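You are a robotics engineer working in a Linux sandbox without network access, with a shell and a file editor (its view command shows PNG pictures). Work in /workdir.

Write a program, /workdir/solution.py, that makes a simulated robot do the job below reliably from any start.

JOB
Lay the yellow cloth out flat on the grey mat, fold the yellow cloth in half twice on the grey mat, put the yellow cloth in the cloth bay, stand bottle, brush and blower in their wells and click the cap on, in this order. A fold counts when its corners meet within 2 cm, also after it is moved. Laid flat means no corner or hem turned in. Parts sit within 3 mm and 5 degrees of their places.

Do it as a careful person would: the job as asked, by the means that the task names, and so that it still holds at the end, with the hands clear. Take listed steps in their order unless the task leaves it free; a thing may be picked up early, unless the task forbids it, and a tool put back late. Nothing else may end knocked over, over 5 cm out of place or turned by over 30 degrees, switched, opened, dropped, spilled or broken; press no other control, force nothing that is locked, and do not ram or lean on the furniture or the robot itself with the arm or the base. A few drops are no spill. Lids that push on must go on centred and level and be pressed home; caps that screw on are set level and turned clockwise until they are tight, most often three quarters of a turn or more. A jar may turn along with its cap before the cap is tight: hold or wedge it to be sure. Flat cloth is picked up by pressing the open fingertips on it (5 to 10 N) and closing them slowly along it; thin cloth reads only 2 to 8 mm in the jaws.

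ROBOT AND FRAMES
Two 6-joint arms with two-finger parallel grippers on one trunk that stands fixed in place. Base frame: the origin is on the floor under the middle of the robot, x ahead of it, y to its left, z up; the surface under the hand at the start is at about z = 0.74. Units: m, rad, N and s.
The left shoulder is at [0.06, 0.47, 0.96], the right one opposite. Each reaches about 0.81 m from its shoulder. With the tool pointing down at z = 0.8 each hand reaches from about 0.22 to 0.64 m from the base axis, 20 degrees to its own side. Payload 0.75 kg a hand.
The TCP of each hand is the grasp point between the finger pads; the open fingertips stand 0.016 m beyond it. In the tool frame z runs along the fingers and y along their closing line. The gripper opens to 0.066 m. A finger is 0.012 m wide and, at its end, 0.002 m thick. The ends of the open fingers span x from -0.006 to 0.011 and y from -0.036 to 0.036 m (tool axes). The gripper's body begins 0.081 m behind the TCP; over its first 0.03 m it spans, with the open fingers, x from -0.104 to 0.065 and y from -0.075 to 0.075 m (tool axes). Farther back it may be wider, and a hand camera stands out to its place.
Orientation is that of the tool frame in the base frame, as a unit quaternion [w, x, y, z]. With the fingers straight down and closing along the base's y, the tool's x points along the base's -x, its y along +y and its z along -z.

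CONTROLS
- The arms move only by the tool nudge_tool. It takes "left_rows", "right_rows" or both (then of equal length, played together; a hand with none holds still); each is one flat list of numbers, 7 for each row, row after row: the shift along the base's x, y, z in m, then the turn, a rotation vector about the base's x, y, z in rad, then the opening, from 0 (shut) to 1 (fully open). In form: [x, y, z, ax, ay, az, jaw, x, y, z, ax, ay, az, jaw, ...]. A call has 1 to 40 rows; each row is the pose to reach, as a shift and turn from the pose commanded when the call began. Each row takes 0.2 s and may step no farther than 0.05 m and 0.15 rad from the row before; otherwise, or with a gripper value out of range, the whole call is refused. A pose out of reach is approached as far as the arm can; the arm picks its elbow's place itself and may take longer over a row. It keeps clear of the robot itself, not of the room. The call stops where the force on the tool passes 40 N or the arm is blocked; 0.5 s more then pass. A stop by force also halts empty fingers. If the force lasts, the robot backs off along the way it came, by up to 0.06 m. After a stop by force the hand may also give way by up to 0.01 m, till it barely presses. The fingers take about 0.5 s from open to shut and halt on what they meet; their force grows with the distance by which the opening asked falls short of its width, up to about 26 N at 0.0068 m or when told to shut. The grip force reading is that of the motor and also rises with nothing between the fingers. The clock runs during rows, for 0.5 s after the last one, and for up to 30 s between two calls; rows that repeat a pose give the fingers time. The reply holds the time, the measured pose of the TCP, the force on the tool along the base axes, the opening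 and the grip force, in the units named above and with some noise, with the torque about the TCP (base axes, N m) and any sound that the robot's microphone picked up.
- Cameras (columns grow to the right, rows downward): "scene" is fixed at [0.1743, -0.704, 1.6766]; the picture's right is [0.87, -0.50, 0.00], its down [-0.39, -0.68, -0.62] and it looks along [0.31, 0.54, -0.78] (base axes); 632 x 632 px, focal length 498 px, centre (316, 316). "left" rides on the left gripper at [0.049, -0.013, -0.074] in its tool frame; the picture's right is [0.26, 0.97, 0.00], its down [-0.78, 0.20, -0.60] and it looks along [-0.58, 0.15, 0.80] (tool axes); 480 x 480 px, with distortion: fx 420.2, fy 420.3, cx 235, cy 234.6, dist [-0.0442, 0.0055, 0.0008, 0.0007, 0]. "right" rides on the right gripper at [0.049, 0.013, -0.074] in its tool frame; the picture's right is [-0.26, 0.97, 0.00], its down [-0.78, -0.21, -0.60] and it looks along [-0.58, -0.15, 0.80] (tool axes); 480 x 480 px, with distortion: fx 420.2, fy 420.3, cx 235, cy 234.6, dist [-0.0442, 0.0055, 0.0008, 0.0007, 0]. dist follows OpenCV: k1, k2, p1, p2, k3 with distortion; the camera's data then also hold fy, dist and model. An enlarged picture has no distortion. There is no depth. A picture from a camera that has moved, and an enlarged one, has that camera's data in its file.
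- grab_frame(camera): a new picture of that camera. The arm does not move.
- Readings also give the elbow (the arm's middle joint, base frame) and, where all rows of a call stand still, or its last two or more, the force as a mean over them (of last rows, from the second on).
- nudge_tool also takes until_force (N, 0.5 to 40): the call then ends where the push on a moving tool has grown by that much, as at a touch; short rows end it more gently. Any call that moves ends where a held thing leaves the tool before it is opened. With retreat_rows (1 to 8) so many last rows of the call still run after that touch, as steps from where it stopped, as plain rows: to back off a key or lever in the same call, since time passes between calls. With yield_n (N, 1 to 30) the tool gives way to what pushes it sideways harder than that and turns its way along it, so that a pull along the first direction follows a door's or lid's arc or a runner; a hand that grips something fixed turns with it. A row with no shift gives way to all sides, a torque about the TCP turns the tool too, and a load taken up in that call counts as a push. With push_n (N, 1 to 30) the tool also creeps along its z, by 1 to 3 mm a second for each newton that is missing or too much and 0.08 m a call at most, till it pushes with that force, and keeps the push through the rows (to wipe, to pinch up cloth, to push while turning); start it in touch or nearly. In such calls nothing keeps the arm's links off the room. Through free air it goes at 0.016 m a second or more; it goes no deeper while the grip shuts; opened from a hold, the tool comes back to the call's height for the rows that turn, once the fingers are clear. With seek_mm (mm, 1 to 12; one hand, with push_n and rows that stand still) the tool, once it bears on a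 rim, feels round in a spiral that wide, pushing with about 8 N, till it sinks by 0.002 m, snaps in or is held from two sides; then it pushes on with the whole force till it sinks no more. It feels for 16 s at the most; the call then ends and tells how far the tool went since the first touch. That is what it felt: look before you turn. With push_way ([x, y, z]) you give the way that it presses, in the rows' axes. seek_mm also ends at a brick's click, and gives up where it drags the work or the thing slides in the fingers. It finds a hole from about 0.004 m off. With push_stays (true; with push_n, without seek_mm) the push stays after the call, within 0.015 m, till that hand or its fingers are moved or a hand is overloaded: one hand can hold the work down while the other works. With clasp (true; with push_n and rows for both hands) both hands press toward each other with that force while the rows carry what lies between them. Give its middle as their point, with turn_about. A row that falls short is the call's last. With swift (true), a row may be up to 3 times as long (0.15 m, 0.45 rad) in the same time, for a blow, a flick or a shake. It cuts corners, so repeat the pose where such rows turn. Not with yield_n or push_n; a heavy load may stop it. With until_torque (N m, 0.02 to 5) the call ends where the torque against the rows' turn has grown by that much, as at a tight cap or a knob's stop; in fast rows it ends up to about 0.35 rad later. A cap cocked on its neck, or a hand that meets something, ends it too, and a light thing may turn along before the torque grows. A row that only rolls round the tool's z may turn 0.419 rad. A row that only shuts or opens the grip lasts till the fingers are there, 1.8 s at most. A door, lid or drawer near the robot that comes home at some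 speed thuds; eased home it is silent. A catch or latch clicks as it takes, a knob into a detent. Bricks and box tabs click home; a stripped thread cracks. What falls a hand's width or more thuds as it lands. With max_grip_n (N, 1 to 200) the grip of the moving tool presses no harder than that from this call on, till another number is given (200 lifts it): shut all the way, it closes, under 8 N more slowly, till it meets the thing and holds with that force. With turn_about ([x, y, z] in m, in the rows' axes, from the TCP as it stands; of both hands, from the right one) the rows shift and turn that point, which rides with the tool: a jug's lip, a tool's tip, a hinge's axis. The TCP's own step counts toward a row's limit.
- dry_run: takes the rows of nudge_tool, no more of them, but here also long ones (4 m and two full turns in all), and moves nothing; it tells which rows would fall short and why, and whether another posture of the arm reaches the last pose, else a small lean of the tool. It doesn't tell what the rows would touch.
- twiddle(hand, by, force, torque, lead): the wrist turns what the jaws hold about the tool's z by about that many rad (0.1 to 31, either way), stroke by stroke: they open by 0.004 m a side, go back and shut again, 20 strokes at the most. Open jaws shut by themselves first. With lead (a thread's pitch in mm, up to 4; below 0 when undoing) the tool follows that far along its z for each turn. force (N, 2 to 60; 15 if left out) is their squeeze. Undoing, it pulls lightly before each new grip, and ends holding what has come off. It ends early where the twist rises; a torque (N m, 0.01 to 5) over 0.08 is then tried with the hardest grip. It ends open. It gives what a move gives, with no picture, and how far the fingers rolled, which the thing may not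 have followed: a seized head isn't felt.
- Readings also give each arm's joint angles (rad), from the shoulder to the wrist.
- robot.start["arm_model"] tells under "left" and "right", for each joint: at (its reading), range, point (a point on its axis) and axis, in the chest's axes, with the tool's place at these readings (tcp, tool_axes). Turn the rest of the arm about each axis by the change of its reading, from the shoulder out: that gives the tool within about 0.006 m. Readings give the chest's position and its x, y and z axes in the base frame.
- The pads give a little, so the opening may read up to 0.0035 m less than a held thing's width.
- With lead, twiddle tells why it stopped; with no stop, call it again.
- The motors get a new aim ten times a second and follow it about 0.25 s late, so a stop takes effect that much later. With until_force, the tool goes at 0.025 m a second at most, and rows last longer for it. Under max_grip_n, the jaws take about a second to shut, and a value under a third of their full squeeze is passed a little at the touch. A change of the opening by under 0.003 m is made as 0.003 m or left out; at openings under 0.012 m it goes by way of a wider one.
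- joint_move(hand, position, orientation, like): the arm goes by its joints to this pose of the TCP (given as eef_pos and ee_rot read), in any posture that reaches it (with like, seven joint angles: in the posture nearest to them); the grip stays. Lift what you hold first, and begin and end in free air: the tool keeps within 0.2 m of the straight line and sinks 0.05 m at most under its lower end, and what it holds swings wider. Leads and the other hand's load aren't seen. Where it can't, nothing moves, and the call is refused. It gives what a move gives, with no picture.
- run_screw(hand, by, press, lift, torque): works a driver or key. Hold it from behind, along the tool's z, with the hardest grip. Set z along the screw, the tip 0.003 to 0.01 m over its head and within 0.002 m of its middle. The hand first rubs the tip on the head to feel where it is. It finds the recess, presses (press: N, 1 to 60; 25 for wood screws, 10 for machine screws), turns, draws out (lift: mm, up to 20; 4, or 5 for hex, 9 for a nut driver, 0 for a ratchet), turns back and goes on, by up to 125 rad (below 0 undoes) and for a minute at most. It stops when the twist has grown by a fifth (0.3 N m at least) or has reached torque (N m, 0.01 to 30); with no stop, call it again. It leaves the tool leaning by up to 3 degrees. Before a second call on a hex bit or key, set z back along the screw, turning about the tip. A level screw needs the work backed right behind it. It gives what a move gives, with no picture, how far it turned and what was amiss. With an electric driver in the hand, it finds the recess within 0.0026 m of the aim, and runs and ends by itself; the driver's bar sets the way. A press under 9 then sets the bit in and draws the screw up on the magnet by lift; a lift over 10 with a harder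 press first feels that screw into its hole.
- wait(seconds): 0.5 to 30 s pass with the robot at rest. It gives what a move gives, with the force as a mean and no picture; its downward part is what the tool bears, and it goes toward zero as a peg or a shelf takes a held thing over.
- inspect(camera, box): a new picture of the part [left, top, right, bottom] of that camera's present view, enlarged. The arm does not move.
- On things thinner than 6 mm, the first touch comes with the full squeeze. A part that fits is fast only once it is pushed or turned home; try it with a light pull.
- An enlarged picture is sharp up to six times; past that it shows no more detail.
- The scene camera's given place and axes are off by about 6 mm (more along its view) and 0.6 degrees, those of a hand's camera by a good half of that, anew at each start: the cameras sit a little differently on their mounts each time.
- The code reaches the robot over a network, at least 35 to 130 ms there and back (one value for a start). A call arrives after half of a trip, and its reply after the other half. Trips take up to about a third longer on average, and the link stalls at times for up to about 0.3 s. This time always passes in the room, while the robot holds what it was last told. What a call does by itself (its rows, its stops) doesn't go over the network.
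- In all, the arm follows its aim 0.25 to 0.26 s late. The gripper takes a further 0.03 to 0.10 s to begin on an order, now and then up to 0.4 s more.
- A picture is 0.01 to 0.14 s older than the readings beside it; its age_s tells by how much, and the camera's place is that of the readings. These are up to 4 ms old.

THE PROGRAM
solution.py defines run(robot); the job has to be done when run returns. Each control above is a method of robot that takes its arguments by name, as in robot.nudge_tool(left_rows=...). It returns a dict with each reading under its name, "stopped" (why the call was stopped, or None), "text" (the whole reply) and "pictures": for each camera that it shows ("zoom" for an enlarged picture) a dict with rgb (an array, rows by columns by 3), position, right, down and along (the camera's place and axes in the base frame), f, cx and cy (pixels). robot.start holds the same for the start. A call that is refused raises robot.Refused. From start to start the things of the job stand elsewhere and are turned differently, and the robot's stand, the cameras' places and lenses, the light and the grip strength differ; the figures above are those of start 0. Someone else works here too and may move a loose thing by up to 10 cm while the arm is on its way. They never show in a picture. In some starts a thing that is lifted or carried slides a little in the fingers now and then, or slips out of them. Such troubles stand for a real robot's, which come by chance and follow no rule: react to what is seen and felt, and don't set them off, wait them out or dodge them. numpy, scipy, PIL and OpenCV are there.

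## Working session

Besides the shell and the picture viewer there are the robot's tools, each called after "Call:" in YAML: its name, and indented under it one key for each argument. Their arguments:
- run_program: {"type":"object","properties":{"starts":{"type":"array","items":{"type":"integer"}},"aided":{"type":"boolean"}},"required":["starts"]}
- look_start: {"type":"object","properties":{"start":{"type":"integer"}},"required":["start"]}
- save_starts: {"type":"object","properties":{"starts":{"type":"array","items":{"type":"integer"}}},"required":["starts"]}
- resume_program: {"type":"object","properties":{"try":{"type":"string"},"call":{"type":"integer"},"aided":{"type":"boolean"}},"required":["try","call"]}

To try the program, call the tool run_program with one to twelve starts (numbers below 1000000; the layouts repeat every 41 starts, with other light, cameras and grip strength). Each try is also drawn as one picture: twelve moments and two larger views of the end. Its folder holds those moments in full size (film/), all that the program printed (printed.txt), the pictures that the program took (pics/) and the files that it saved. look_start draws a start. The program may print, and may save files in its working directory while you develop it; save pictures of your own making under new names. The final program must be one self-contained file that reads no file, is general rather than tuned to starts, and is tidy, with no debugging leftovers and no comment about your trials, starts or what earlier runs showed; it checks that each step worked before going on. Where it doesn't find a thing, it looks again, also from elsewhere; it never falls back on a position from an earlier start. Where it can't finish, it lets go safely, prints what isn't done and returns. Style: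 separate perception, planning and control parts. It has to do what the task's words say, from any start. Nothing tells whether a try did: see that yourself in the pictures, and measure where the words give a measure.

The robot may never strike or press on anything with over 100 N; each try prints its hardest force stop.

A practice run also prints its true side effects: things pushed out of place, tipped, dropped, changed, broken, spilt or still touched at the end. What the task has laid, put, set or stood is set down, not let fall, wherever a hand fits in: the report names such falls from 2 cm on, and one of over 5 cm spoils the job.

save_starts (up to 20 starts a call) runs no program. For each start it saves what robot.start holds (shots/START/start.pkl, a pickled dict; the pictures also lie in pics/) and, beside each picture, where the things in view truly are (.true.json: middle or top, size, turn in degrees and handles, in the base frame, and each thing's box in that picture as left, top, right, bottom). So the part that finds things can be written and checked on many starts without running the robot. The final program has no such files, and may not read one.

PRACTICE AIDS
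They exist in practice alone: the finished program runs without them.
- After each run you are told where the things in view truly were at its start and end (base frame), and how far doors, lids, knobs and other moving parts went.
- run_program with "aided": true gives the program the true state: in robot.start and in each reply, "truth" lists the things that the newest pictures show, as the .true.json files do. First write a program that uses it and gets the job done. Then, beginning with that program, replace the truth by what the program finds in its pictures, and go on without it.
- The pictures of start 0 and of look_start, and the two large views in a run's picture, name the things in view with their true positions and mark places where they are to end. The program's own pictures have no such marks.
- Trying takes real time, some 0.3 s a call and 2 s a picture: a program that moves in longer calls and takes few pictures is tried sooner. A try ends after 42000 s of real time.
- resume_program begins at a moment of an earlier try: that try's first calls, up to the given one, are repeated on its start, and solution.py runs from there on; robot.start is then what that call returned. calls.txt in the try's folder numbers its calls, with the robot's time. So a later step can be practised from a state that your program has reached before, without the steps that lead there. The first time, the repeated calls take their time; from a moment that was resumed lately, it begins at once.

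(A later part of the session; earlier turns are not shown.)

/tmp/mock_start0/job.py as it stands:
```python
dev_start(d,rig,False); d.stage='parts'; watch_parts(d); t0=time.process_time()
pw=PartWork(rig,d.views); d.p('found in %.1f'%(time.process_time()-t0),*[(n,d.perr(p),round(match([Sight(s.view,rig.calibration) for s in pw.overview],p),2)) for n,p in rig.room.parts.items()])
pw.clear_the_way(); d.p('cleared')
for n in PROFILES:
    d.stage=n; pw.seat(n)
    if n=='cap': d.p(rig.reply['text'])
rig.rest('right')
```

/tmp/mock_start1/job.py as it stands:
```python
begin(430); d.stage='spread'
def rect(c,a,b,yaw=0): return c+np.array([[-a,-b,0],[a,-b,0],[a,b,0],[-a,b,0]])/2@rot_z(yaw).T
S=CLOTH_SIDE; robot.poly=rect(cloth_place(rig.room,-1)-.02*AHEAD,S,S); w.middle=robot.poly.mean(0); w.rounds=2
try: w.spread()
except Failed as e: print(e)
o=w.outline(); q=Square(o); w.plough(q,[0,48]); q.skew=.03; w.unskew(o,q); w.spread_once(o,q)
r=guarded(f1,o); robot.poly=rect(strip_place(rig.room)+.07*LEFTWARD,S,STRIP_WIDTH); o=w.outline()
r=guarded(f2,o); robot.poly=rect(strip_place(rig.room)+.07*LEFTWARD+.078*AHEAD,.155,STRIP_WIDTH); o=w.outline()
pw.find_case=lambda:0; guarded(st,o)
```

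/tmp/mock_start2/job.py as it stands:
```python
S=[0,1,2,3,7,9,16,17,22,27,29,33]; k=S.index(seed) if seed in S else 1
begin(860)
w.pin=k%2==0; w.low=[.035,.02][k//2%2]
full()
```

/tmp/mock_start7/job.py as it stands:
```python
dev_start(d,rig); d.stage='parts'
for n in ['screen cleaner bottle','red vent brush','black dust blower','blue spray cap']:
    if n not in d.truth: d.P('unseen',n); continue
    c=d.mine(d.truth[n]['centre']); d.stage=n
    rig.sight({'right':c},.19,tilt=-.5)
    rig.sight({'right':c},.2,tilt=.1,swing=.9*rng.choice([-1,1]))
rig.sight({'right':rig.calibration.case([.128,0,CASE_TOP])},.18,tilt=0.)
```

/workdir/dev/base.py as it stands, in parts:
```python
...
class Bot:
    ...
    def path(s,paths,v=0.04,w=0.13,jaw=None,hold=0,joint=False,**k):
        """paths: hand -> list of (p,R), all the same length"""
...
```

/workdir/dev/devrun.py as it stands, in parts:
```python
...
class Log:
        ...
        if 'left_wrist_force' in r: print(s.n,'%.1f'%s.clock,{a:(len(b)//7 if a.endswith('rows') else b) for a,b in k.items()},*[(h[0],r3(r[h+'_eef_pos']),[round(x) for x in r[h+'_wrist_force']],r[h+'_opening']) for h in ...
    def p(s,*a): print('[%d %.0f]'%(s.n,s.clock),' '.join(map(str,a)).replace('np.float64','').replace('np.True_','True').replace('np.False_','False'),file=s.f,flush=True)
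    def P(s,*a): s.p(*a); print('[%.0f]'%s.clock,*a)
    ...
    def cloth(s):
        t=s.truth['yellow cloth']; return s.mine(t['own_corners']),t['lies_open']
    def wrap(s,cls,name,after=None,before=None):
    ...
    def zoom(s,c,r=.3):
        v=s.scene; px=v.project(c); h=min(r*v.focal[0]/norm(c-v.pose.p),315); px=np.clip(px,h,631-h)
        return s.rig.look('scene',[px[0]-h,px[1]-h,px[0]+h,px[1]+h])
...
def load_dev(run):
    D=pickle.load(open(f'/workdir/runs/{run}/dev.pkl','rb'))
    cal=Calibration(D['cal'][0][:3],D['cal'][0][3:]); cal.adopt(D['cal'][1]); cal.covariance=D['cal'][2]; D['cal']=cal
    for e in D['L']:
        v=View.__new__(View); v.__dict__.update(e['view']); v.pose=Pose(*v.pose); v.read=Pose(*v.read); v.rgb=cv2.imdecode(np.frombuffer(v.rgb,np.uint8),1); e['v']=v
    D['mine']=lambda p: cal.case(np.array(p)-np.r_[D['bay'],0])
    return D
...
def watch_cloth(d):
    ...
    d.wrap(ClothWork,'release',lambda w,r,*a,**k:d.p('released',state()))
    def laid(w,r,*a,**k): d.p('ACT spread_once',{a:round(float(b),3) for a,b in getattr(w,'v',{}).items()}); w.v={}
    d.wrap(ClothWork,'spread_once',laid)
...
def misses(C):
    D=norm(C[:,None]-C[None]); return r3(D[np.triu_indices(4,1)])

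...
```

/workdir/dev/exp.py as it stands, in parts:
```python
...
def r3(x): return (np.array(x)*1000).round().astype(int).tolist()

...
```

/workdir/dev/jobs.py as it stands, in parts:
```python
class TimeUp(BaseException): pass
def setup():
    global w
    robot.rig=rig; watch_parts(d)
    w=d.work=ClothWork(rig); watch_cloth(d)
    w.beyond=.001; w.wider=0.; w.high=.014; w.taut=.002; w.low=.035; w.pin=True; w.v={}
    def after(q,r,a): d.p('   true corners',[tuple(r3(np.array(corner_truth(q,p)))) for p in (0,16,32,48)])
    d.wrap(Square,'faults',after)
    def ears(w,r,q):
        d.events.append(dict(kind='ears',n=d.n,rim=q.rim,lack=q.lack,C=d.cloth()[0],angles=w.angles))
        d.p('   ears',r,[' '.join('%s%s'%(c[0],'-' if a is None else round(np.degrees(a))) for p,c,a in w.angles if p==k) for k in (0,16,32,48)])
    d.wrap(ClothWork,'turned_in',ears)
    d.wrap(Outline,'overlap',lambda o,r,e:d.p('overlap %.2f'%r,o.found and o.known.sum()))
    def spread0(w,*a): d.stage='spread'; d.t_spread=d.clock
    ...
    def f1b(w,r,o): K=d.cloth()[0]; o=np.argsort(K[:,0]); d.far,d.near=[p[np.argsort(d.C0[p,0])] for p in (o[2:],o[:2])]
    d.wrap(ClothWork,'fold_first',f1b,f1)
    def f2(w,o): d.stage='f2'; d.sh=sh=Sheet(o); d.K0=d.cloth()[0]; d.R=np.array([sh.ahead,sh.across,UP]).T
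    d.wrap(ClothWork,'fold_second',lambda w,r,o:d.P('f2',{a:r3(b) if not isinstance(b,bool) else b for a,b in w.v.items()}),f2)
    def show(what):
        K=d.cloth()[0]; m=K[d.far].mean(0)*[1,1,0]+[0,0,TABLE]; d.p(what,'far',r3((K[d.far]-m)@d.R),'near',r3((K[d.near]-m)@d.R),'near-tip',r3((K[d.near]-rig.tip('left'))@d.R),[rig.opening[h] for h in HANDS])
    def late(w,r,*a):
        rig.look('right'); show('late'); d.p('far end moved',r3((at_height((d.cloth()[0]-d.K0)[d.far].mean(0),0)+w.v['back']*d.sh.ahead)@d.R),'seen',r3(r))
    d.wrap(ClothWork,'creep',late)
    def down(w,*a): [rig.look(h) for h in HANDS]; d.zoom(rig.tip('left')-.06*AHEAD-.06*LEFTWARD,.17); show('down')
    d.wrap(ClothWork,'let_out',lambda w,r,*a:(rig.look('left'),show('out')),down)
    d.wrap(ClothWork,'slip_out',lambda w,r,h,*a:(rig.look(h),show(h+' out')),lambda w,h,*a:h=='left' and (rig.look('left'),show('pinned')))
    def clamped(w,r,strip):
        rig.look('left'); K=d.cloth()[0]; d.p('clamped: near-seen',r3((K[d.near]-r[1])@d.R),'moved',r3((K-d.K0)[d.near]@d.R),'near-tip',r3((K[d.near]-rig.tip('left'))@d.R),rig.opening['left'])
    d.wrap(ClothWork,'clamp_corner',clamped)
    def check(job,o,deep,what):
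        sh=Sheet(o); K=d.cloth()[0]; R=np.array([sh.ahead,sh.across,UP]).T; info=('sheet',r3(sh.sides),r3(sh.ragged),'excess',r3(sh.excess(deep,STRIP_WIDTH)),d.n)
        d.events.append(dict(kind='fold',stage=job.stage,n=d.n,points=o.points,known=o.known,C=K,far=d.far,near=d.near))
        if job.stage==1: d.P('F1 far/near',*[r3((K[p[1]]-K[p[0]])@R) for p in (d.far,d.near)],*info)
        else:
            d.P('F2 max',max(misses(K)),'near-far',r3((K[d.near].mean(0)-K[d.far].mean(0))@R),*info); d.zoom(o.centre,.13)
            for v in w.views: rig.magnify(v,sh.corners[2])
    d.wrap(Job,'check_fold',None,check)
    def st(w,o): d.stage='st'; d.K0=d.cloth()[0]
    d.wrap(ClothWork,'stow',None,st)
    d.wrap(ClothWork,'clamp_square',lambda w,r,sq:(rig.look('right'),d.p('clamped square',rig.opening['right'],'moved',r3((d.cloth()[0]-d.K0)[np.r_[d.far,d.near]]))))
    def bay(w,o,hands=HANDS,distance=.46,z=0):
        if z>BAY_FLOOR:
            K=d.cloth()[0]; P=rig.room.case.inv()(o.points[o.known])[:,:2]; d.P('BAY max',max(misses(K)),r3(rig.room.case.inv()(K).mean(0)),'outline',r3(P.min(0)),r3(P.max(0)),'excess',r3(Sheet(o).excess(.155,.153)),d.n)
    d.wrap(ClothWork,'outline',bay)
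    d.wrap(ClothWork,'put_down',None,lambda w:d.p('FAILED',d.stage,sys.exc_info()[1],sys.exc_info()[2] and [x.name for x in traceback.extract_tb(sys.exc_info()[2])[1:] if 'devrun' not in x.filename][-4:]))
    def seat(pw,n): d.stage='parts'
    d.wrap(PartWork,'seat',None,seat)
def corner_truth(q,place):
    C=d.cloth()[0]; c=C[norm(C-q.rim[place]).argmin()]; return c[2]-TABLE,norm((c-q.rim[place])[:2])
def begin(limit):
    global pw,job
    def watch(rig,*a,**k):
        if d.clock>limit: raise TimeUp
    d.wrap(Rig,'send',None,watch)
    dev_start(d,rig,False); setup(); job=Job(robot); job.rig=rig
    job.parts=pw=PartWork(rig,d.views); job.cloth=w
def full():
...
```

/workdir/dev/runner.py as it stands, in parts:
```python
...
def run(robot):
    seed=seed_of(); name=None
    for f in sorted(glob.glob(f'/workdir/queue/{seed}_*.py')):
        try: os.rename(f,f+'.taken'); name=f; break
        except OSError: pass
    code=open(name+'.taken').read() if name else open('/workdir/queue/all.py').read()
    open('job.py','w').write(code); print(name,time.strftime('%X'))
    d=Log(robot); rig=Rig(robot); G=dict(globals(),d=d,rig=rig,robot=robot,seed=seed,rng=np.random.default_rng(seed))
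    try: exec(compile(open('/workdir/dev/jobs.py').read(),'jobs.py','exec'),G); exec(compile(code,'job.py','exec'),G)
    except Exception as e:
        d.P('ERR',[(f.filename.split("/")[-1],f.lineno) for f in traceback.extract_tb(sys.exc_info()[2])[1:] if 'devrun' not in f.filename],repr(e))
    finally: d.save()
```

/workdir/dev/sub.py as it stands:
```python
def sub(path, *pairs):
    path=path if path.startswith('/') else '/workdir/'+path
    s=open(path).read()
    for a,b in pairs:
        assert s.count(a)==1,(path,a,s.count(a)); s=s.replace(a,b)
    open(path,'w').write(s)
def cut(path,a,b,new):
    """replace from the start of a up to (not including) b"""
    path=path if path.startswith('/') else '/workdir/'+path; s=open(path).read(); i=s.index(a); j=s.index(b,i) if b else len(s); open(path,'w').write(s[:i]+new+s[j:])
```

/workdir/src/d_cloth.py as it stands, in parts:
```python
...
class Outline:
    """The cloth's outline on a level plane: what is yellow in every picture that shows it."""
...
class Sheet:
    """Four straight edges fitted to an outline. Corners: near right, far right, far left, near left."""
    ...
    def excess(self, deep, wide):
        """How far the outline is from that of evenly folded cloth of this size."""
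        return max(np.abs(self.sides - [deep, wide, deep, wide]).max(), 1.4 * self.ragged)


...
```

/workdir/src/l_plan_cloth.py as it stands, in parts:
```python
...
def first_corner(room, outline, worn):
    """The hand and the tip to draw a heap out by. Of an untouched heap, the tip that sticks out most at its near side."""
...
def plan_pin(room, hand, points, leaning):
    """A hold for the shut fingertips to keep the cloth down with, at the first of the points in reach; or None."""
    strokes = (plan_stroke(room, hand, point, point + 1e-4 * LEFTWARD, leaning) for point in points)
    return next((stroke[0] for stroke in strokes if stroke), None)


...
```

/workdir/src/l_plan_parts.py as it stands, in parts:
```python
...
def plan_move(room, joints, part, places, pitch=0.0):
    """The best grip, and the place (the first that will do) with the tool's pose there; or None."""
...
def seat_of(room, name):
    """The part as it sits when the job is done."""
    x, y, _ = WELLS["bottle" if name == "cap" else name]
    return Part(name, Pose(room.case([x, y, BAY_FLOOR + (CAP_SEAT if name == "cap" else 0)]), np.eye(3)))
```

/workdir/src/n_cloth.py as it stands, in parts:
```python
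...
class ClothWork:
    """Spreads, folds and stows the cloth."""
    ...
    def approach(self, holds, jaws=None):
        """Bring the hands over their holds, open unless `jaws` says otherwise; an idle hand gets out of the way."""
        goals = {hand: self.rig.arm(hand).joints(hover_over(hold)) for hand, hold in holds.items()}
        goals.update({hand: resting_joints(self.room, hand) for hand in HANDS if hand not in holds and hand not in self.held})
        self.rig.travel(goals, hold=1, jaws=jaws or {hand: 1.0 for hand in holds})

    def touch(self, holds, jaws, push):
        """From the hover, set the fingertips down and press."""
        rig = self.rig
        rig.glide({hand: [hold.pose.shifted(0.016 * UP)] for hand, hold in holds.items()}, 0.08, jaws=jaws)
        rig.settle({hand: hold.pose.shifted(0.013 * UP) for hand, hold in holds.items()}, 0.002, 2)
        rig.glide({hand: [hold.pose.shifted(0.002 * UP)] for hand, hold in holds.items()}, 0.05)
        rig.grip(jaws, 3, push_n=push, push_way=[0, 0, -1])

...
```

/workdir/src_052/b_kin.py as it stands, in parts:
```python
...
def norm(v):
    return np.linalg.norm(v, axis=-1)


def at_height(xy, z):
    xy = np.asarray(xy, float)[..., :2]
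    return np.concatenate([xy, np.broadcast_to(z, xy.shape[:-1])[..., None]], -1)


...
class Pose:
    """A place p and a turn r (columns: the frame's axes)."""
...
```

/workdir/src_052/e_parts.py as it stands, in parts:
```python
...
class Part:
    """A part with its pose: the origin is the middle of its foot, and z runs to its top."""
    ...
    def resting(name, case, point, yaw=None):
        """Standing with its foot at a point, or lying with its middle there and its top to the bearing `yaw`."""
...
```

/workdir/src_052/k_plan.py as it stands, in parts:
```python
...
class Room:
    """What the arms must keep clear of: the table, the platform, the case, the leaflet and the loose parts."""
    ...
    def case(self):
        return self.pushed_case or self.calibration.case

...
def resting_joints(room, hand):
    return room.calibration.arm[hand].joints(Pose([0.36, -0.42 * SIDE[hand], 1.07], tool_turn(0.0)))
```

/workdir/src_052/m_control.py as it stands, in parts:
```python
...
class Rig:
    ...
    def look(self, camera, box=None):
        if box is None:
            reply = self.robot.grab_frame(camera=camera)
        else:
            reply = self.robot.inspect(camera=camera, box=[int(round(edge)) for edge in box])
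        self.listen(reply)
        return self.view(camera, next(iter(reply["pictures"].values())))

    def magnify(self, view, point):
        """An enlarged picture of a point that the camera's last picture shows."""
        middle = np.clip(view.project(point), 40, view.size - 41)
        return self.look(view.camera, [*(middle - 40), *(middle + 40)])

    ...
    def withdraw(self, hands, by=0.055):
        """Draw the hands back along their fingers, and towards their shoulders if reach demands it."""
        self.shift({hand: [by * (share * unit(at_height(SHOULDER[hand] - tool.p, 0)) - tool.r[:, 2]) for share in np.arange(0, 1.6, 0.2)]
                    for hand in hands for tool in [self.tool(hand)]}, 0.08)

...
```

```bash
cd /workdir; python - <<'E'
import sys; sys.path.insert(0,'dev')
from sub import sub,cut
sub('dev/jobs.py',
("w.beyond=.001; w.wider=0.; w.high=.014; w.taut=.002; w.low=.035; w.pin=True; w.v={}","w.beyond=-.007; w.wider=-.014; w.high=.014; w.taut=.002; w.low=.035; w.skim=.001; w.pat=False; w.lax=True; w.v={}"),
("""def down(w,*a): [rig.look(h) for h in HANDS]; d.zoom(rig.tip('left')-.06*AHEAD-.06*LEFTWARD,.17); show('down')""","""def down(w,*a): rig.look('left'); show('down')"""),
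("""    d.wrap(ClothWork,'slip_out',lambda w,r,h,*a:(rig.look(h),show(h+' out')),lambda w,h,*a:h=='left' and (rig.look('left'),show('pinned')))
""",""),
("""r3(r))
    d.wrap(ClothWork,'creep',late)""","""r3(r@d.R))
    d.wrap(ClothWork,'creep',late)"""),
("""    d.wrap(Job,'check_fold',None,check)
""","""    d.wrap(Job,'check_fold',None,check)
    strict=Job.check_fold
    def lax(job,o,deep,what):
        try: strict(job,o,deep,what)
        except Failed as e:
            d.P('REJECTED',what)
            if not w.lax or Sheet(o).excess(deep,STRIP_WIDTH)>.05: raise
            job.stage=1 if 'first' in what else 2
        if 'second' in what and w.pat: pat('left',Sheet(o),TABLE)
    Job.check_fold=lax
    def pat(h,sh,z):
        pin=plan_pin(rig.room,h,[at_height(sh.corners[2]-a*sh.ahead-a*sh.across,z) for a in (.018,.024)],LEVEL)
        if pin is None: return d.p('no pat')
        w.approach({h:pin},{h:0.}); w.touch({h:pin},{h:0.},5.); K=d.cloth()[0]; rig.withdraw([h],.07); rig.look(h); K2=d.cloth()[0]; R=np.array([sh.ahead,sh.across,UP]).T; m=at_height(K2[d.far].mean(0),z)
        d.P('PAT',h,max(misses(K)),'->',max(misses(K2)),'before',r3((K[np.r_[d.far,d.near]]-m)@R),'after',r3((K2[np.r_[d.far,d.near]]-m)@R))
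    def lifted(w,stages,*a,**k):
        if d.stage=='st' and len(stages)>3: carry0(w,stages[:1],.08); rig.look('right'); d.zoom(rig.tip('right')+.05*LEFTWARD,.14); d.p('lifted',rig.opening['right'],r3((d.cloth()[0]-d.K0)[np.r_[d.far,d.near]])); stages=stages[1:]
        return carry0(w,stages,*a,**k)
    carry0=ClothWork.carry; ClothWork.carry=lifted
"""),
("""'excess',r3(Sheet(o).excess(.155,.153)),d.n)
""","""'excess',r3(Sheet(o).excess(.155,.153)),d.n)
            sh=Sheet(o); rig.magnify(w.views[0],at_height(sh.corners[2],BAY_FLOOR+.005)); d.zoom(o.centre,.13); rig.room.bay_filled=False; pat('right',sh,BAY_FLOOR)
"""))
sub('dev/devrun.py',("{a:round(float(b),3) for a,b in getattr(w,'v',{}).items()}","{a:round(float(b),3) for a,b in getattr(w,'v',{}).items() if np.ndim(b)==0}"))
E
cat > queue/all.py <<'E'
A=[48,57,58,63,68,69,59,73,75,56,65,72]; B=[45,46,47,51,53,54,61,62,66,77,79,81]; k=(A+B).index(seed) if seed in A+B else 1
if not (seed in B and glob.glob('/workdir/runs/053_start*/dev.pkl')):
    begin(620)
    w.pat=k%2==0; w.skim=[.001,-.001][k//2%2]
    full()
E
cat dev/t_reach.py; cat dev/mock.py | head -80
```

```text
import sys,time,traceback; sys.path.insert(0,'/workdir/dev')
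from mock import *
BAYS=[(.473,-.47),(.423,-.42),(.423,-.52),(.473,-.52),(.473,-.42),(.473,-.37)]
LEAF=[(.26,0,0),(.17,.01,6),(.2,.11,-19),(.185,-.1,15)]
def setup(bay,leaf):
    m=Mock(0); rig=m.rig=Rig(m); cal=rig.calibration=Calibration([bay[0]+.012,bay[1]+.35,0],[*bay,0]); room=rig.room=Room(cal); room.pushed_case=cal.case
    room.leaflet,room.leaflet_half=cal.mat@Pose([leaf[0],leaf[1],0],rot_z(np.radians(leaf[2]))),LEAFLET_HALF+.02
    w=ClothWork(rig); w.beyond=.001; w.wider=0.; w.high=.014; w.taut=.002; w.low=.035; w.pin=True
    return m,rig,room,w
def rect(c,a,b,yaw=0): return c+np.array([[-a,-b,0],[a,-b,0],[a,b,0],[-a,b,0]])/2@rot_z(yaw).T
def attempt(name,f,m,w):
    t,c=m.t,time.process_time()
    try: f(); r='%s %.0f/%.1f'%(name,m.t-t,time.process_time()-c)
    except Failed as e:
        r='**%s: %s @%s**'%(name,e,[x.name for x in traceback.extract_tb(sys.exc_info()[2])[-3:]]); w.held={}; m.held={}; m.q={h:resting_joints(w.room,h) for h in HANDS}; w.rig.read(m.reply())
    return r
if __name__=='__main__':
  for bay in [BAYS[int(k)] for k in sys.argv[1]]:
    for leaf in [LEAF[int(k)] for k in sys.argv[2]]:
        m,rig,room,w=setup(bay,leaf); out=[]; S=CLOTH_SIDE
        def put(P): m.poly=P; w.middle=P.mean(0); return w.outline()
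        o=put(rect(cloth_place(room,-1)-.02*AHEAD,S,S,.05)); q=Square(o)
        w.turned=False; out.append(attempt('flip',lambda:w.spread_once(o,q),m,w)); out.append(np.round(w.worn[0][:2],3) if w.worn else None)
        o=put(rect(w.middle+.01*AHEAD,S,S,.02)); q=Square(o); out.append(attempt('lay',lambda:w.spread_once(o,q),m,w))
        o=put(rect(cloth_place(room,-1)-.02*AHEAD,S,S,.05)); q=Square(o); q.lack[::16]=.03
        out.append(attempt('draw+',lambda:w.draw(o,q,draw_goal(room,q,1,.04)),m,w))
        o=put(rect(cloth_place(room,1),S,S)); q=Square(o); q.lack[::16]=.03
        miss=''
        for sk in (.03,-.03): q.skew=sk; out.append(attempt('un',lambda:w.unskew(o,q,2*sk),m,w))
        rl=w.release; w.release=lambda *a:(out.append([np.round(h.lean[:2],2) for h in w.holds().values()]),rl(*a)); out.append(attempt('f1',lambda:w.fold_first(o),m,w)); w.release=rl
        o=put(rect(strip_place(room)+.07*LEFTWARD,S,STRIP_WIDTH)); out.append(attempt('f2',lambda:w.fold_second(o),m,w)); out.append({k:w.v.get(k) for k in ('back','pin')})
        o=put(rect(strip_place(room)+.07*LEFTWARD+.078*AHEAD,.155,STRIP_WIDTH)); out.append(attempt('st',lambda:w.stow(o),m,w))
        o=put(rect(room.case.p,.155,STRIP_WIDTH)); out.append(attempt('back',lambda:w.take_back(o),m,w))
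        print(bay,leaf,np.round([cloth_place(room,-1)[0],cloth_place(room,1)[0],strip_place(room)[0]],3),*out,flush=True)
"""kinematic stand-in for the robot: python mock.py START [file]"""
import sys,os,runpy; from copy import deepcopy; sys.path.insert(0,'/workdir/dev')
from lib import *
class Mock:
    class Refused(Exception): pass
    def __init__(s,seed):
        s.start=pickle.load(open(f'/workdir/shots/{seed}/start.pkl','rb')); V,s.T=shot(seed)
        s.start['truth']=list(s.T.values()); s.r={k:v for k,v in s.start.items() if k!='pictures'}
        s.q=rd_joints(s.start); s.held={}; s.t=0; s.n=0
        for h in HANDS: s.r[h+'_opening']=.066
    def reply(s,pics=None):
        r=dict(s.r); r['clock']=s.t; r['stopped']=None; r['pictures']=pics or {}; r['truth']=deepcopy(list(s.T.values())); s.n+=1
        for h in HANDS:
            q=s.q[h]*[SIDE[h],1,1,SIDE[h],1,SIDE[h]]; r[h+'_joint angles']=list(np.insert(q,2,0))
        return r
    def nudge_tool(s,**k):
        n=0
        for h in HANDS:
            if h+'_rows' not in k: continue
            rows=np.array(k[h+'_rows']).reshape(-1,7); assert 1<=len(rows)<=40; assert n in (0,len(rows)); n=len(rows)
            P0=forward(h,s.q[h]); last=P0
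            for row in rows:
                P=Pose(P0.p+row[:3],rot_exp(row[3:6])@P0.r); g=last.gap(P); assert g[0]<=.0505 and g[1]<=.151,('row too long',g); last=P
                q=inverse(h,P,s.q[h])
                if q is not None: s.q[h]=q
                else: print('mock: out of reach',h,P.p)
            C=s.T['yellow cloth']['own_corners']; tip=forward(h,s.q[h])(TIP)
            if rows[-1,6]<.02 and h not in s.held: s.held[h]=int(norm(np.array(C)-tip).argmin())
            if rows[-1,6]>.1: s.held.pop(h,None)
            if h in s.held: C[s.held[h]]=list(tip)
            s.r[h+'_opening']=max(.066*rows[-1,6],.003)
        s.t+=n*.2+.5
        return s.reply()
    def wait(s,seconds): s.t+=seconds; return s.reply()
    def grab_frame(s,camera):
        p=dict(s.start['pictures'][camera]); 
        if camera!='scene':
            P=forward(camera,s.q[camera])@CAMERA_MOUNT[camera]; p.update(position=P.p,right=P.r[:,0],down=P.r[:,1],along=P.r[:,2],rgb=p['rgb']*0+90)
            v=View(camera,p,s.q,None)
            if getattr(s,"rig",None): v.pose=s.rig.calibration.camera_pose(v)
            img=np.ascontiguousarray(p['rgb']); C=np.array(s.poly if getattr(s,'poly',None) is not None else s.T['yellow cloth']['own_corners']); C=at_height(C,TABLE); C=C[np.argsort([bearing(c-C.mean(0)) for c in C])]
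            pts=np.vstack([np.linspace(a,b,12) for a,b in zip(C,np.roll(C,-1,0))]); fill(img,v.project(pts),(200,170,30)); p['rgb']=img
        return s.reply({camera:p})
    def inspect(s,camera,box): return Mock.grab_frame(s,camera)
if __name__=='__main__':
    import traceback
    for seed in sys.argv[1].split(','):
        d=f'/tmp/mock_start{seed}'; os.makedirs(d,exist_ok=True); os.chdir(d); m=Mock(int(seed)); os.environ['MOCK']='1'
        print('== start',seed)
        try: runpy.run_path(sys.argv[2] if len(sys.argv)>2 else '/workdir/solution.py')['run'](m)
        except Exception: print([(f.filename.split("/")[-1],f.lineno) for f in traceback.extract_tb(sys.exc_info()[2])[1:]],repr(sys.exc_info()[1]))
        print('sim',round(m.t),'calls',m.n)
```

```bash
cd /workdir/dev; sed -i "s/w.beyond=.001; w.wider=0.; w.high=.014; w.taut=.002; w.low=.035; w.pin=True/w.beyond=-.007; w.wider=-.014; w.high=.014; w.taut=.002; w.low=.035; w.skim=.001/; s/('back','pin')/('back','share')/" t_reach.py; timeout 560 python t_reach.py 0125 01 | sed 's/array//g; s/np.float64//g' | cut -c1-420
```

```text
(0.473, -0.47) (0.26, 0, 0) [0.451 0.47  0.445] flip 20/0.6 [0.612 0.068] lay 23/0.5 draw+ 14/0.3 un 11/0.2 un 13/0.3 **f1: the cloth is no longer there @['attempt', '<lambda>', 'fold_first']** f2 54/0.9 {'back': (0.0), 'share': 0.001} st 28/0.2 back 25/0.3
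(0.473, -0.47) (0.17, 0.01, 6) [0.451 0.462 0.445] flip 20/0.6 [0.602 0.068] **lay: the corner is no longer there @['<lambda>', 'spread_once', 'pinch_tips']** draw+ 13/0.2 un 11/0.1 un 13/0.2 [([-0.01, -0.44]), ([0.13, 0.52])] f1 23/0.7 f2 53/0.8 {'back': (0.0), 'share': 0.001} st 28/0.4 back 25/0.4
(0.423, -0.42) (0.26, 0, 0) [0.401 0.465 0.44 ] flip 21/0.8 [0.612 0.103] lay 23/0.7 draw+ 18/0.3 un 13/0.2 un 13/0.2 [([-0.02, -0.34]), ([0.07, 0.49])] f1 27/0.9 f2 53/1.0 {'back': (0.0), 'share': 0.001} st 27/0.3 back 23/0.4
(0.423, -0.42) (0.17, 0.01, 6) [0.401 0.413 0.405] flip 21/0.8 [0.554 0.103] lay 22/0.8 draw+ 16/0.2 un 11/0.1 un 13/0.2 [([-0.01, -0.28]), ([0.09, 0.5 ])] f1 27/0.8 f2 54/1.0 {'back': (0.0), 'share': 0.001} st 26/0.4 back 23/0.5
(0.423, -0.52) (0.26, 0, 0) [0.401 0.428 0.44 ] flip 21/0.9 [0.597 0.018] lay 23/0.8 draw+ 16/0.3 un 11/0.1 un 14/0.2 [([-0.02, -0.34]), ([0.07, 0.49])] f1 24/0.5 f2 53/0.8 {'back': (0.0), 'share': 0.001} st 28/0.4 back 24/0.4
(0.423, -0.52) (0.17, 0.01, 6) [0.401 0.412 0.405] flip 20/0.8 [0.552 0.018] lay 23/0.9 draw+ 13/0.2 un 11/0.2 un 14/0.2 [([-0.  , -0.29]), ([0.15, 0.44])] f1 24/0.7 f2 54/0.9 {'back': (0.0), 'share': 0.001} st 27/0.3 back 24/0.3
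(0.473, -0.37) (0.26, 0, 0) [0.451 0.515 0.445] flip 20/0.6 [0.612 0.103] lay 23/0.7 draw+ 19/0.4 un 12/0.2 un 13/0.3 [([ 0.  , -0.46]), ([0.13, 0.52])] f1 23/0.7 f2 53/1.1 {'back': (0.0), 'share': 0.001} st 27/0.4 back 23/0.6
(0.473, -0.37) (0.17, 0.01, 6) [0.451 0.465 0.445] flip 20/0.8 [0.609 0.103] lay 23/0.5 draw+ 16/0.1 un 13/0.1 un 13/0.1 [([ 0.  , -0.46]), ([0.14, 0.53])] f1 27/0.6 f2 53/0.9 {'back': (0.0), 'share': 0.001} st 27/0.4 back 23/0.5
```

```bash
cd /workdir/dev; cat > t_first.py <<'E'
import sys,re; sys.path.insert(0,'/workdir/dev')
from devrun import *
seen=set()
for p in sorted(glob.glob('/workdir/runs/049_start*')+glob.glob('/workdir/runs/05[12]_start*')):
    run=p.split('/')[-1]; k=run.split('start')[1]
    if k in seen: continue
    seen.add(k); D=load_dev(run); cal=D['cal']; room=Room(cal); room.leaflet,room.leaflet_half=Pose(*D['leaflet']),LEAFLET_HALF+.02
    e=[e for e in D['events'] if e['kind']=='outline'][0]; o=Outline.__new__(Outline); o.tips=[Tip(*t) for t in e['tips']]; o.centre=e['centre']
    h,t=first_corner(room,o,[]); print(k,h[0],norm((e['C']-t.point)[:,:2]).argmin(),r3(t.point[:2]),end=' | ')
print()
D=load_dev('052_start7'); cal=D['cal']; room=Room(cal); room.leaflet,room.leaflet_half=Pose(*D['leaflet']),LEAFLET_HALF+.02
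room.bay_filled=True
for n in WELLS: room.parts[n]=seat_of(room,n)
part=Part.resting('cap',cal.case,cal.case([-.144,.030,0]),None); room.parts['cap']=part
J={h:resting_joints(room,h) for h in HANDS}; t=time.time()
g,place,pose=plan_move(room,J,part,[seat_of(room,'cap')]); print(g.pitch,g.depth,g.pose.r[:,2],pose.r[:,2],time.time()-t)
E
python t_first.py
```

```text
0 l 0 [408, 209] | 10 l 0 [388, 328] | 11 l 0 [485, 272] | 12 l 0 [415, 277] | 13 l 0 [404, 247] | 14 l 0 [373, 204] | 16 l 0 [319, 219] | 2 l 0 [419, 199] | 4 l 0 [425, 337] | 5 l 0 [462, 257] | 7 l 0 [467, 366] | 8 l 0 [483, 258] | 18 l 0 [463, 222] | 19 l 0 [400, 245] | 20 l 0 [503, 242] | 22 l 0 [378, 206] | 24 l 0 [369, 260] | 26 l 0 [367, 141] | 28 l 1 [429, 202] | 29 l 0 [416, 225] | 30 l 0 [447, 207] | 31 l 0 [426, 142] | 32 l 0 [314, 259] | 34 l 0 [351, 376] | 1 l 0 [443, 293] | 17 l 0 [403, 208] | 27 l 0 [319, 191] | 3 l 0 [452, 338] | 33 l 0 [455, 216] | 9 l 0 [451, 317] | 
0.3 0.012429797247911243 [-0.209  -0.209  -0.9553] [ 0.1478 -0.2559 -0.9553] 0.705237627029419
```

```bash
cd /workdir; cat queue/all.py; echo ------; cat dev/jobs.py; echo -----; cat dev/runner.py; wc -l src/*.py
```

```text
A=[48,57,58,63,68,69,59,73,75,56,65,72]; B=[45,46,47,51,53,54,61,62,66,77,79,81]; k=(A+B).index(seed) if seed in A+B else 1
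if not (seed in B and glob.glob('/workdir/runs/053_start*/dev.pkl')):
    begin(620)
    w.pat=k%2==0; w.skim=[.001,-.001][k//2%2]
    full()
------
class TimeUp(BaseException): pass
def setup():
    global w
    robot.rig=rig; watch_parts(d)
    w=d.work=ClothWork(rig); watch_cloth(d)
    w.beyond=-.007; w.wider=-.014; w.high=.014; w.taut=.002; w.low=.035; w.skim=.001; w.pat=False; w.lax=True; w.v={}
    def after(q,r,a): d.p('   true corners',[tuple(r3(np.array(corner_truth(q,p)))) for p in (0,16,32,48)])
    d.wrap(Square,'faults',after)
    def ears(w,r,q):
        d.events.append(dict(kind='ears',n=d.n,rim=q.rim,lack=q.lack,C=d.cloth()[0],angles=w.angles))
        d.p('   ears',r,[' '.join('%s%s'%(c[0],'-' if a is None else round(np.degrees(a))) for p,c,a in w.angles if p==k) for k in (0,16,32,48)])
    d.wrap(ClothWork,'turned_in',ears)
    d.wrap(Outline,'overlap',lambda o,r,e:d.p('overlap %.2f'%r,o.found and o.known.sum()))
    def spread0(w,*a): d.stage='spread'; d.t_spread=d.clock
    d.wrap(ClothWork,'spread',lambda w,o,*a:d.P('FLAT after %d'%(d.clock-d.t_spread),d.cloth()[1],*true_shape(d.cloth()[0]),d.n),spread0)
    def f1(w,o): d.stage='f1'; d.C0=d.cloth()[0]
    def f1b(w,r,o): K=d.cloth()[0]; o=np.argsort(K[:,0]); d.far,d.near=[p[np.argsort(d.C0[p,0])] for p in (o[2:],o[:2])]
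    d.wrap(ClothWork,'fold_first',f1b,f1)
    def f2(w,o): d.stage='f2'; d.sh=sh=Sheet(o); d.K0=d.cloth()[0]; d.R=np.array([sh.ahead,sh.across,UP]).T
    d.wrap(ClothWork,'fold_second',lambda w,r,o:d.P('f2',{a:r3(b) if not isinstance(b,bool) else b for a,b in w.v.items()}),f2)
    def show(what):
        K=d.cloth()[0]; m=K[d.far].mean(0)*[1,1,0]+[0,0,TABLE]; d.p(what,'far',r3((K[d.far]-m)@d.R),'near',r3((K[d.near]-m)@d.R),'near-tip',r3((K[d.near]-rig.tip('left'))@d.R),[rig.opening[h] for h in HANDS])
    def late(w,r,*a):
        rig.look('right'); show('late'); d.p('far end moved',r3((at_height((d.cloth()[0]-d.K0)[d.far].mean(0),0)+w.v['back']*d.sh.ahead)@d.R),'seen',r3(r@d.R))
    d.wrap(ClothWork,'creep',late)
    def down(w,*a): rig.look('left'); show('down')
    d.wrap(ClothWork,'let_out',lambda w,r,*a:(rig.look('left'),show('out')),down)
    def clamped(w,r,strip):
        rig.look('left'); K=d.cloth()[0]; d.p('clamped: near-seen',r3((K[d.near]-r[1])@d.R),'moved',r3((K-d.K0)[d.near]@d.R),'near-tip',r3((K[d.near]-rig.tip('left'))@d.R),rig.opening['left'])
    d.wrap(ClothWork,'clamp_corner',clamped)
    def check(job,o,deep,what):
        sh=Sheet(o); K=d.cloth()[0]; R=np.array([sh.ahead,sh.across,UP]).T; info=('sheet',r3(sh.sides),r3(sh.ragged),'excess',r3(sh.excess(deep,STRIP_WIDTH)),d.n)
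        d.events.append(dict(kind='fold',stage=job.stage,n=d.n,points=o.points,known=o.known,C=K,far=d.far,near=d.near))
        if job.stage==1: d.P('F1 far/near',*[r3((K[p[1]]-K[p[0]])@R) for p in (d.far,d.near)],*info)
        else:
            d.P('F2 max',max(misses(K)),'near-far',r3((K[d.near].mean(0)-K[d.far].mean(0))@R),*info); d.zoom(o.centre,.13)
            for v in w.views: rig.magnify(v,sh.corners[2])
    d.wrap(Job,'check_fold',None,check)
    strict=Job.check_fold
    def lax(job,o,deep,what):
        try: strict(job,o,deep,what)
        except Failed as e:
            d.P('REJECTED',what)
            if not w.lax or Sheet(o).excess(deep,STRIP_WIDTH)>.05: raise
            job.stage=1 if 'first' in what else 2
        if 'second' in what and w.pat: pat('left',Sheet(o),TABLE)
    Job.check_fold=lax
    def pat(h,sh,z):
        pin=plan_pin(rig.room,h,[at_height(sh.corners[2]-a*sh.ahead-a*sh.across,z) for a in (.018,.024)],LEVEL)
        if pin is None: return d.p('no pat')
        w.approach({h:pin},{h:0.}); w.touch({h:pin},{h:0.},5.); K=d.cloth()[0]; rig.withdraw([h],.07); rig.look(h); K2=d.cloth()[0]; R=np.array([sh.ahead,sh.across,UP]).T; m=at_height(K2[d.far].mean(0),z)
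        d.P('PAT',h,max(misses(K)),'->',max(misses(K2)),'before',r3((K[np.r_[d.far,d.near]]-m)@R),'after',r3((K2[np.r_[d.far,d.near]]-m)@R))
    def lifted(w,stages,*a,**k):
        if d.stage=='st' and len(stages)>3: carry0(w,stages[:1],.08); rig.look('right'); d.zoom(rig.tip('right')+.05*LEFTWARD,.14); d.p('lifted',rig.opening['right'],r3((d.cloth()[0]-d.K0)[np.r_[d.far,d.near]])); stages=stages[1:]
        return carry0(w,stages,*a,**k)
    carry0=ClothWork.carry; ClothWork.carry=lifted
    def st(w,o): d.stage='st'; d.K0=d.cloth()[0]
    d.wrap(ClothWork,'stow',None,st)
    d.wrap(ClothWork,'clamp_square',lambda w,r,sq:(rig.look('right'),d.p('clamped square',rig.opening['right'],'moved',r3((d.cloth()[0]-d.K0)[np.r_[d.far,d.near]]))))
    def bay(w,o,hands=HANDS,distance=.46,z=0):
        if z>BAY_FLOOR:
            K=d.cloth()[0]; P=rig.room.case.inv()(o.points[o.known])[:,:2]; d.P('BAY max',max(misses(K)),r3(rig.room.case.inv()(K).mean(0)),'outline',r3(P.min(0)),r3(P.max(0)),'excess',r3(Sheet(o).excess(.155,.153)),d.n)
            sh=Sheet(o); rig.magnify(w.views[0],at_height(sh.corners[2],BAY_FLOOR+.005)); d.zoom(o.centre,.13); rig.room.bay_filled=False; pat('right',sh,BAY_FLOOR)
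    d.wrap(ClothWork,'outline',bay)
    d.wrap(ClothWork,'put_down',None,lambda w:d.p('FAILED',d.stage,sys.exc_info()[1],sys.exc_info()[2] and [x.name for x in traceback.extract_tb(sys.exc_info()[2])[1:] if 'devrun' not in x.filename][-4:]))
    def seat(pw,n): d.stage='parts'
    d.wrap(PartWork,'seat',None,seat)
def corner_truth(q,place):
    C=d.cloth()[0]; c=C[norm(C-q.rim[place]).argmin()]; return c[2]-TABLE,norm((c-q.rim[place])[:2])
def begin(limit):
    global pw,job
    def watch(rig,*a,**k):
        if d.clock>limit: raise TimeUp
    d.wrap(Rig,'send',None,watch)
    dev_start(d,rig,False); setup(); job=Job(robot); job.rig=rig
    job.parts=pw=PartWork(rig,d.views); job.cloth=w
def full():
    try:
        try:
            os.environ.get('MOCK') or pw.clear_the_way(); d.p('cleared')
            job.pack_cloth()
            for n in PROFILES: pw.seat(n)
            d.P('DONE',job.doubts)
        except Failed as e: d.P('STOPPED',e)
        job.stand_clear()
    except TimeUp: d.P('TIME UP',d.stage)
-----
import sys; sys.path.insert(0,'/workdir/dev')
from devrun import *
def run(robot):
    seed=seed_of(); name=None
    for f in sorted(glob.glob(f'/workdir/queue/{seed}_*.py')):
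        try: os.rename(f,f+'.taken'); name=f; break
        except OSError: pass
    code=open(name+'.taken').read() if name else open('/workdir/queue/all.py').read()
    open('job.py','w').write(code); print(name,time.strftime('%X'))
    d=Log(robot); rig=Rig(robot); G=dict(globals(),d=d,rig=rig,robot=robot,seed=seed,rng=np.random.default_rng(seed))
    try: exec(compile(open('/workdir/dev/jobs.py').read(),'jobs.py','exec'),G); exec(compile(code,'job.py','exec'),G)
    except Exception as e:
        d.P('ERR',[(f.filename.split("/")[-1],f.lineno) for f in traceback.extract_tb(sys.exc_info()[2])[1:] if 'devrun' not in f.filename],repr(e))
    finally: d.save()
    57 src/a_head.py
   180 src/b_kin.py
   458 src/c_calib.py
   222 src/d_cloth.py
   353 src/e_parts.py
   155 src/k_plan.py
   398 src/l_plan_cloth.py
   111 src/l_plan_parts.py
   224 src/m_control.py
   539 src/n_cloth.py
   273 src/o_parts.py
    49 src/p_survey.py
    95 src/q_job.py
  3114 total
```

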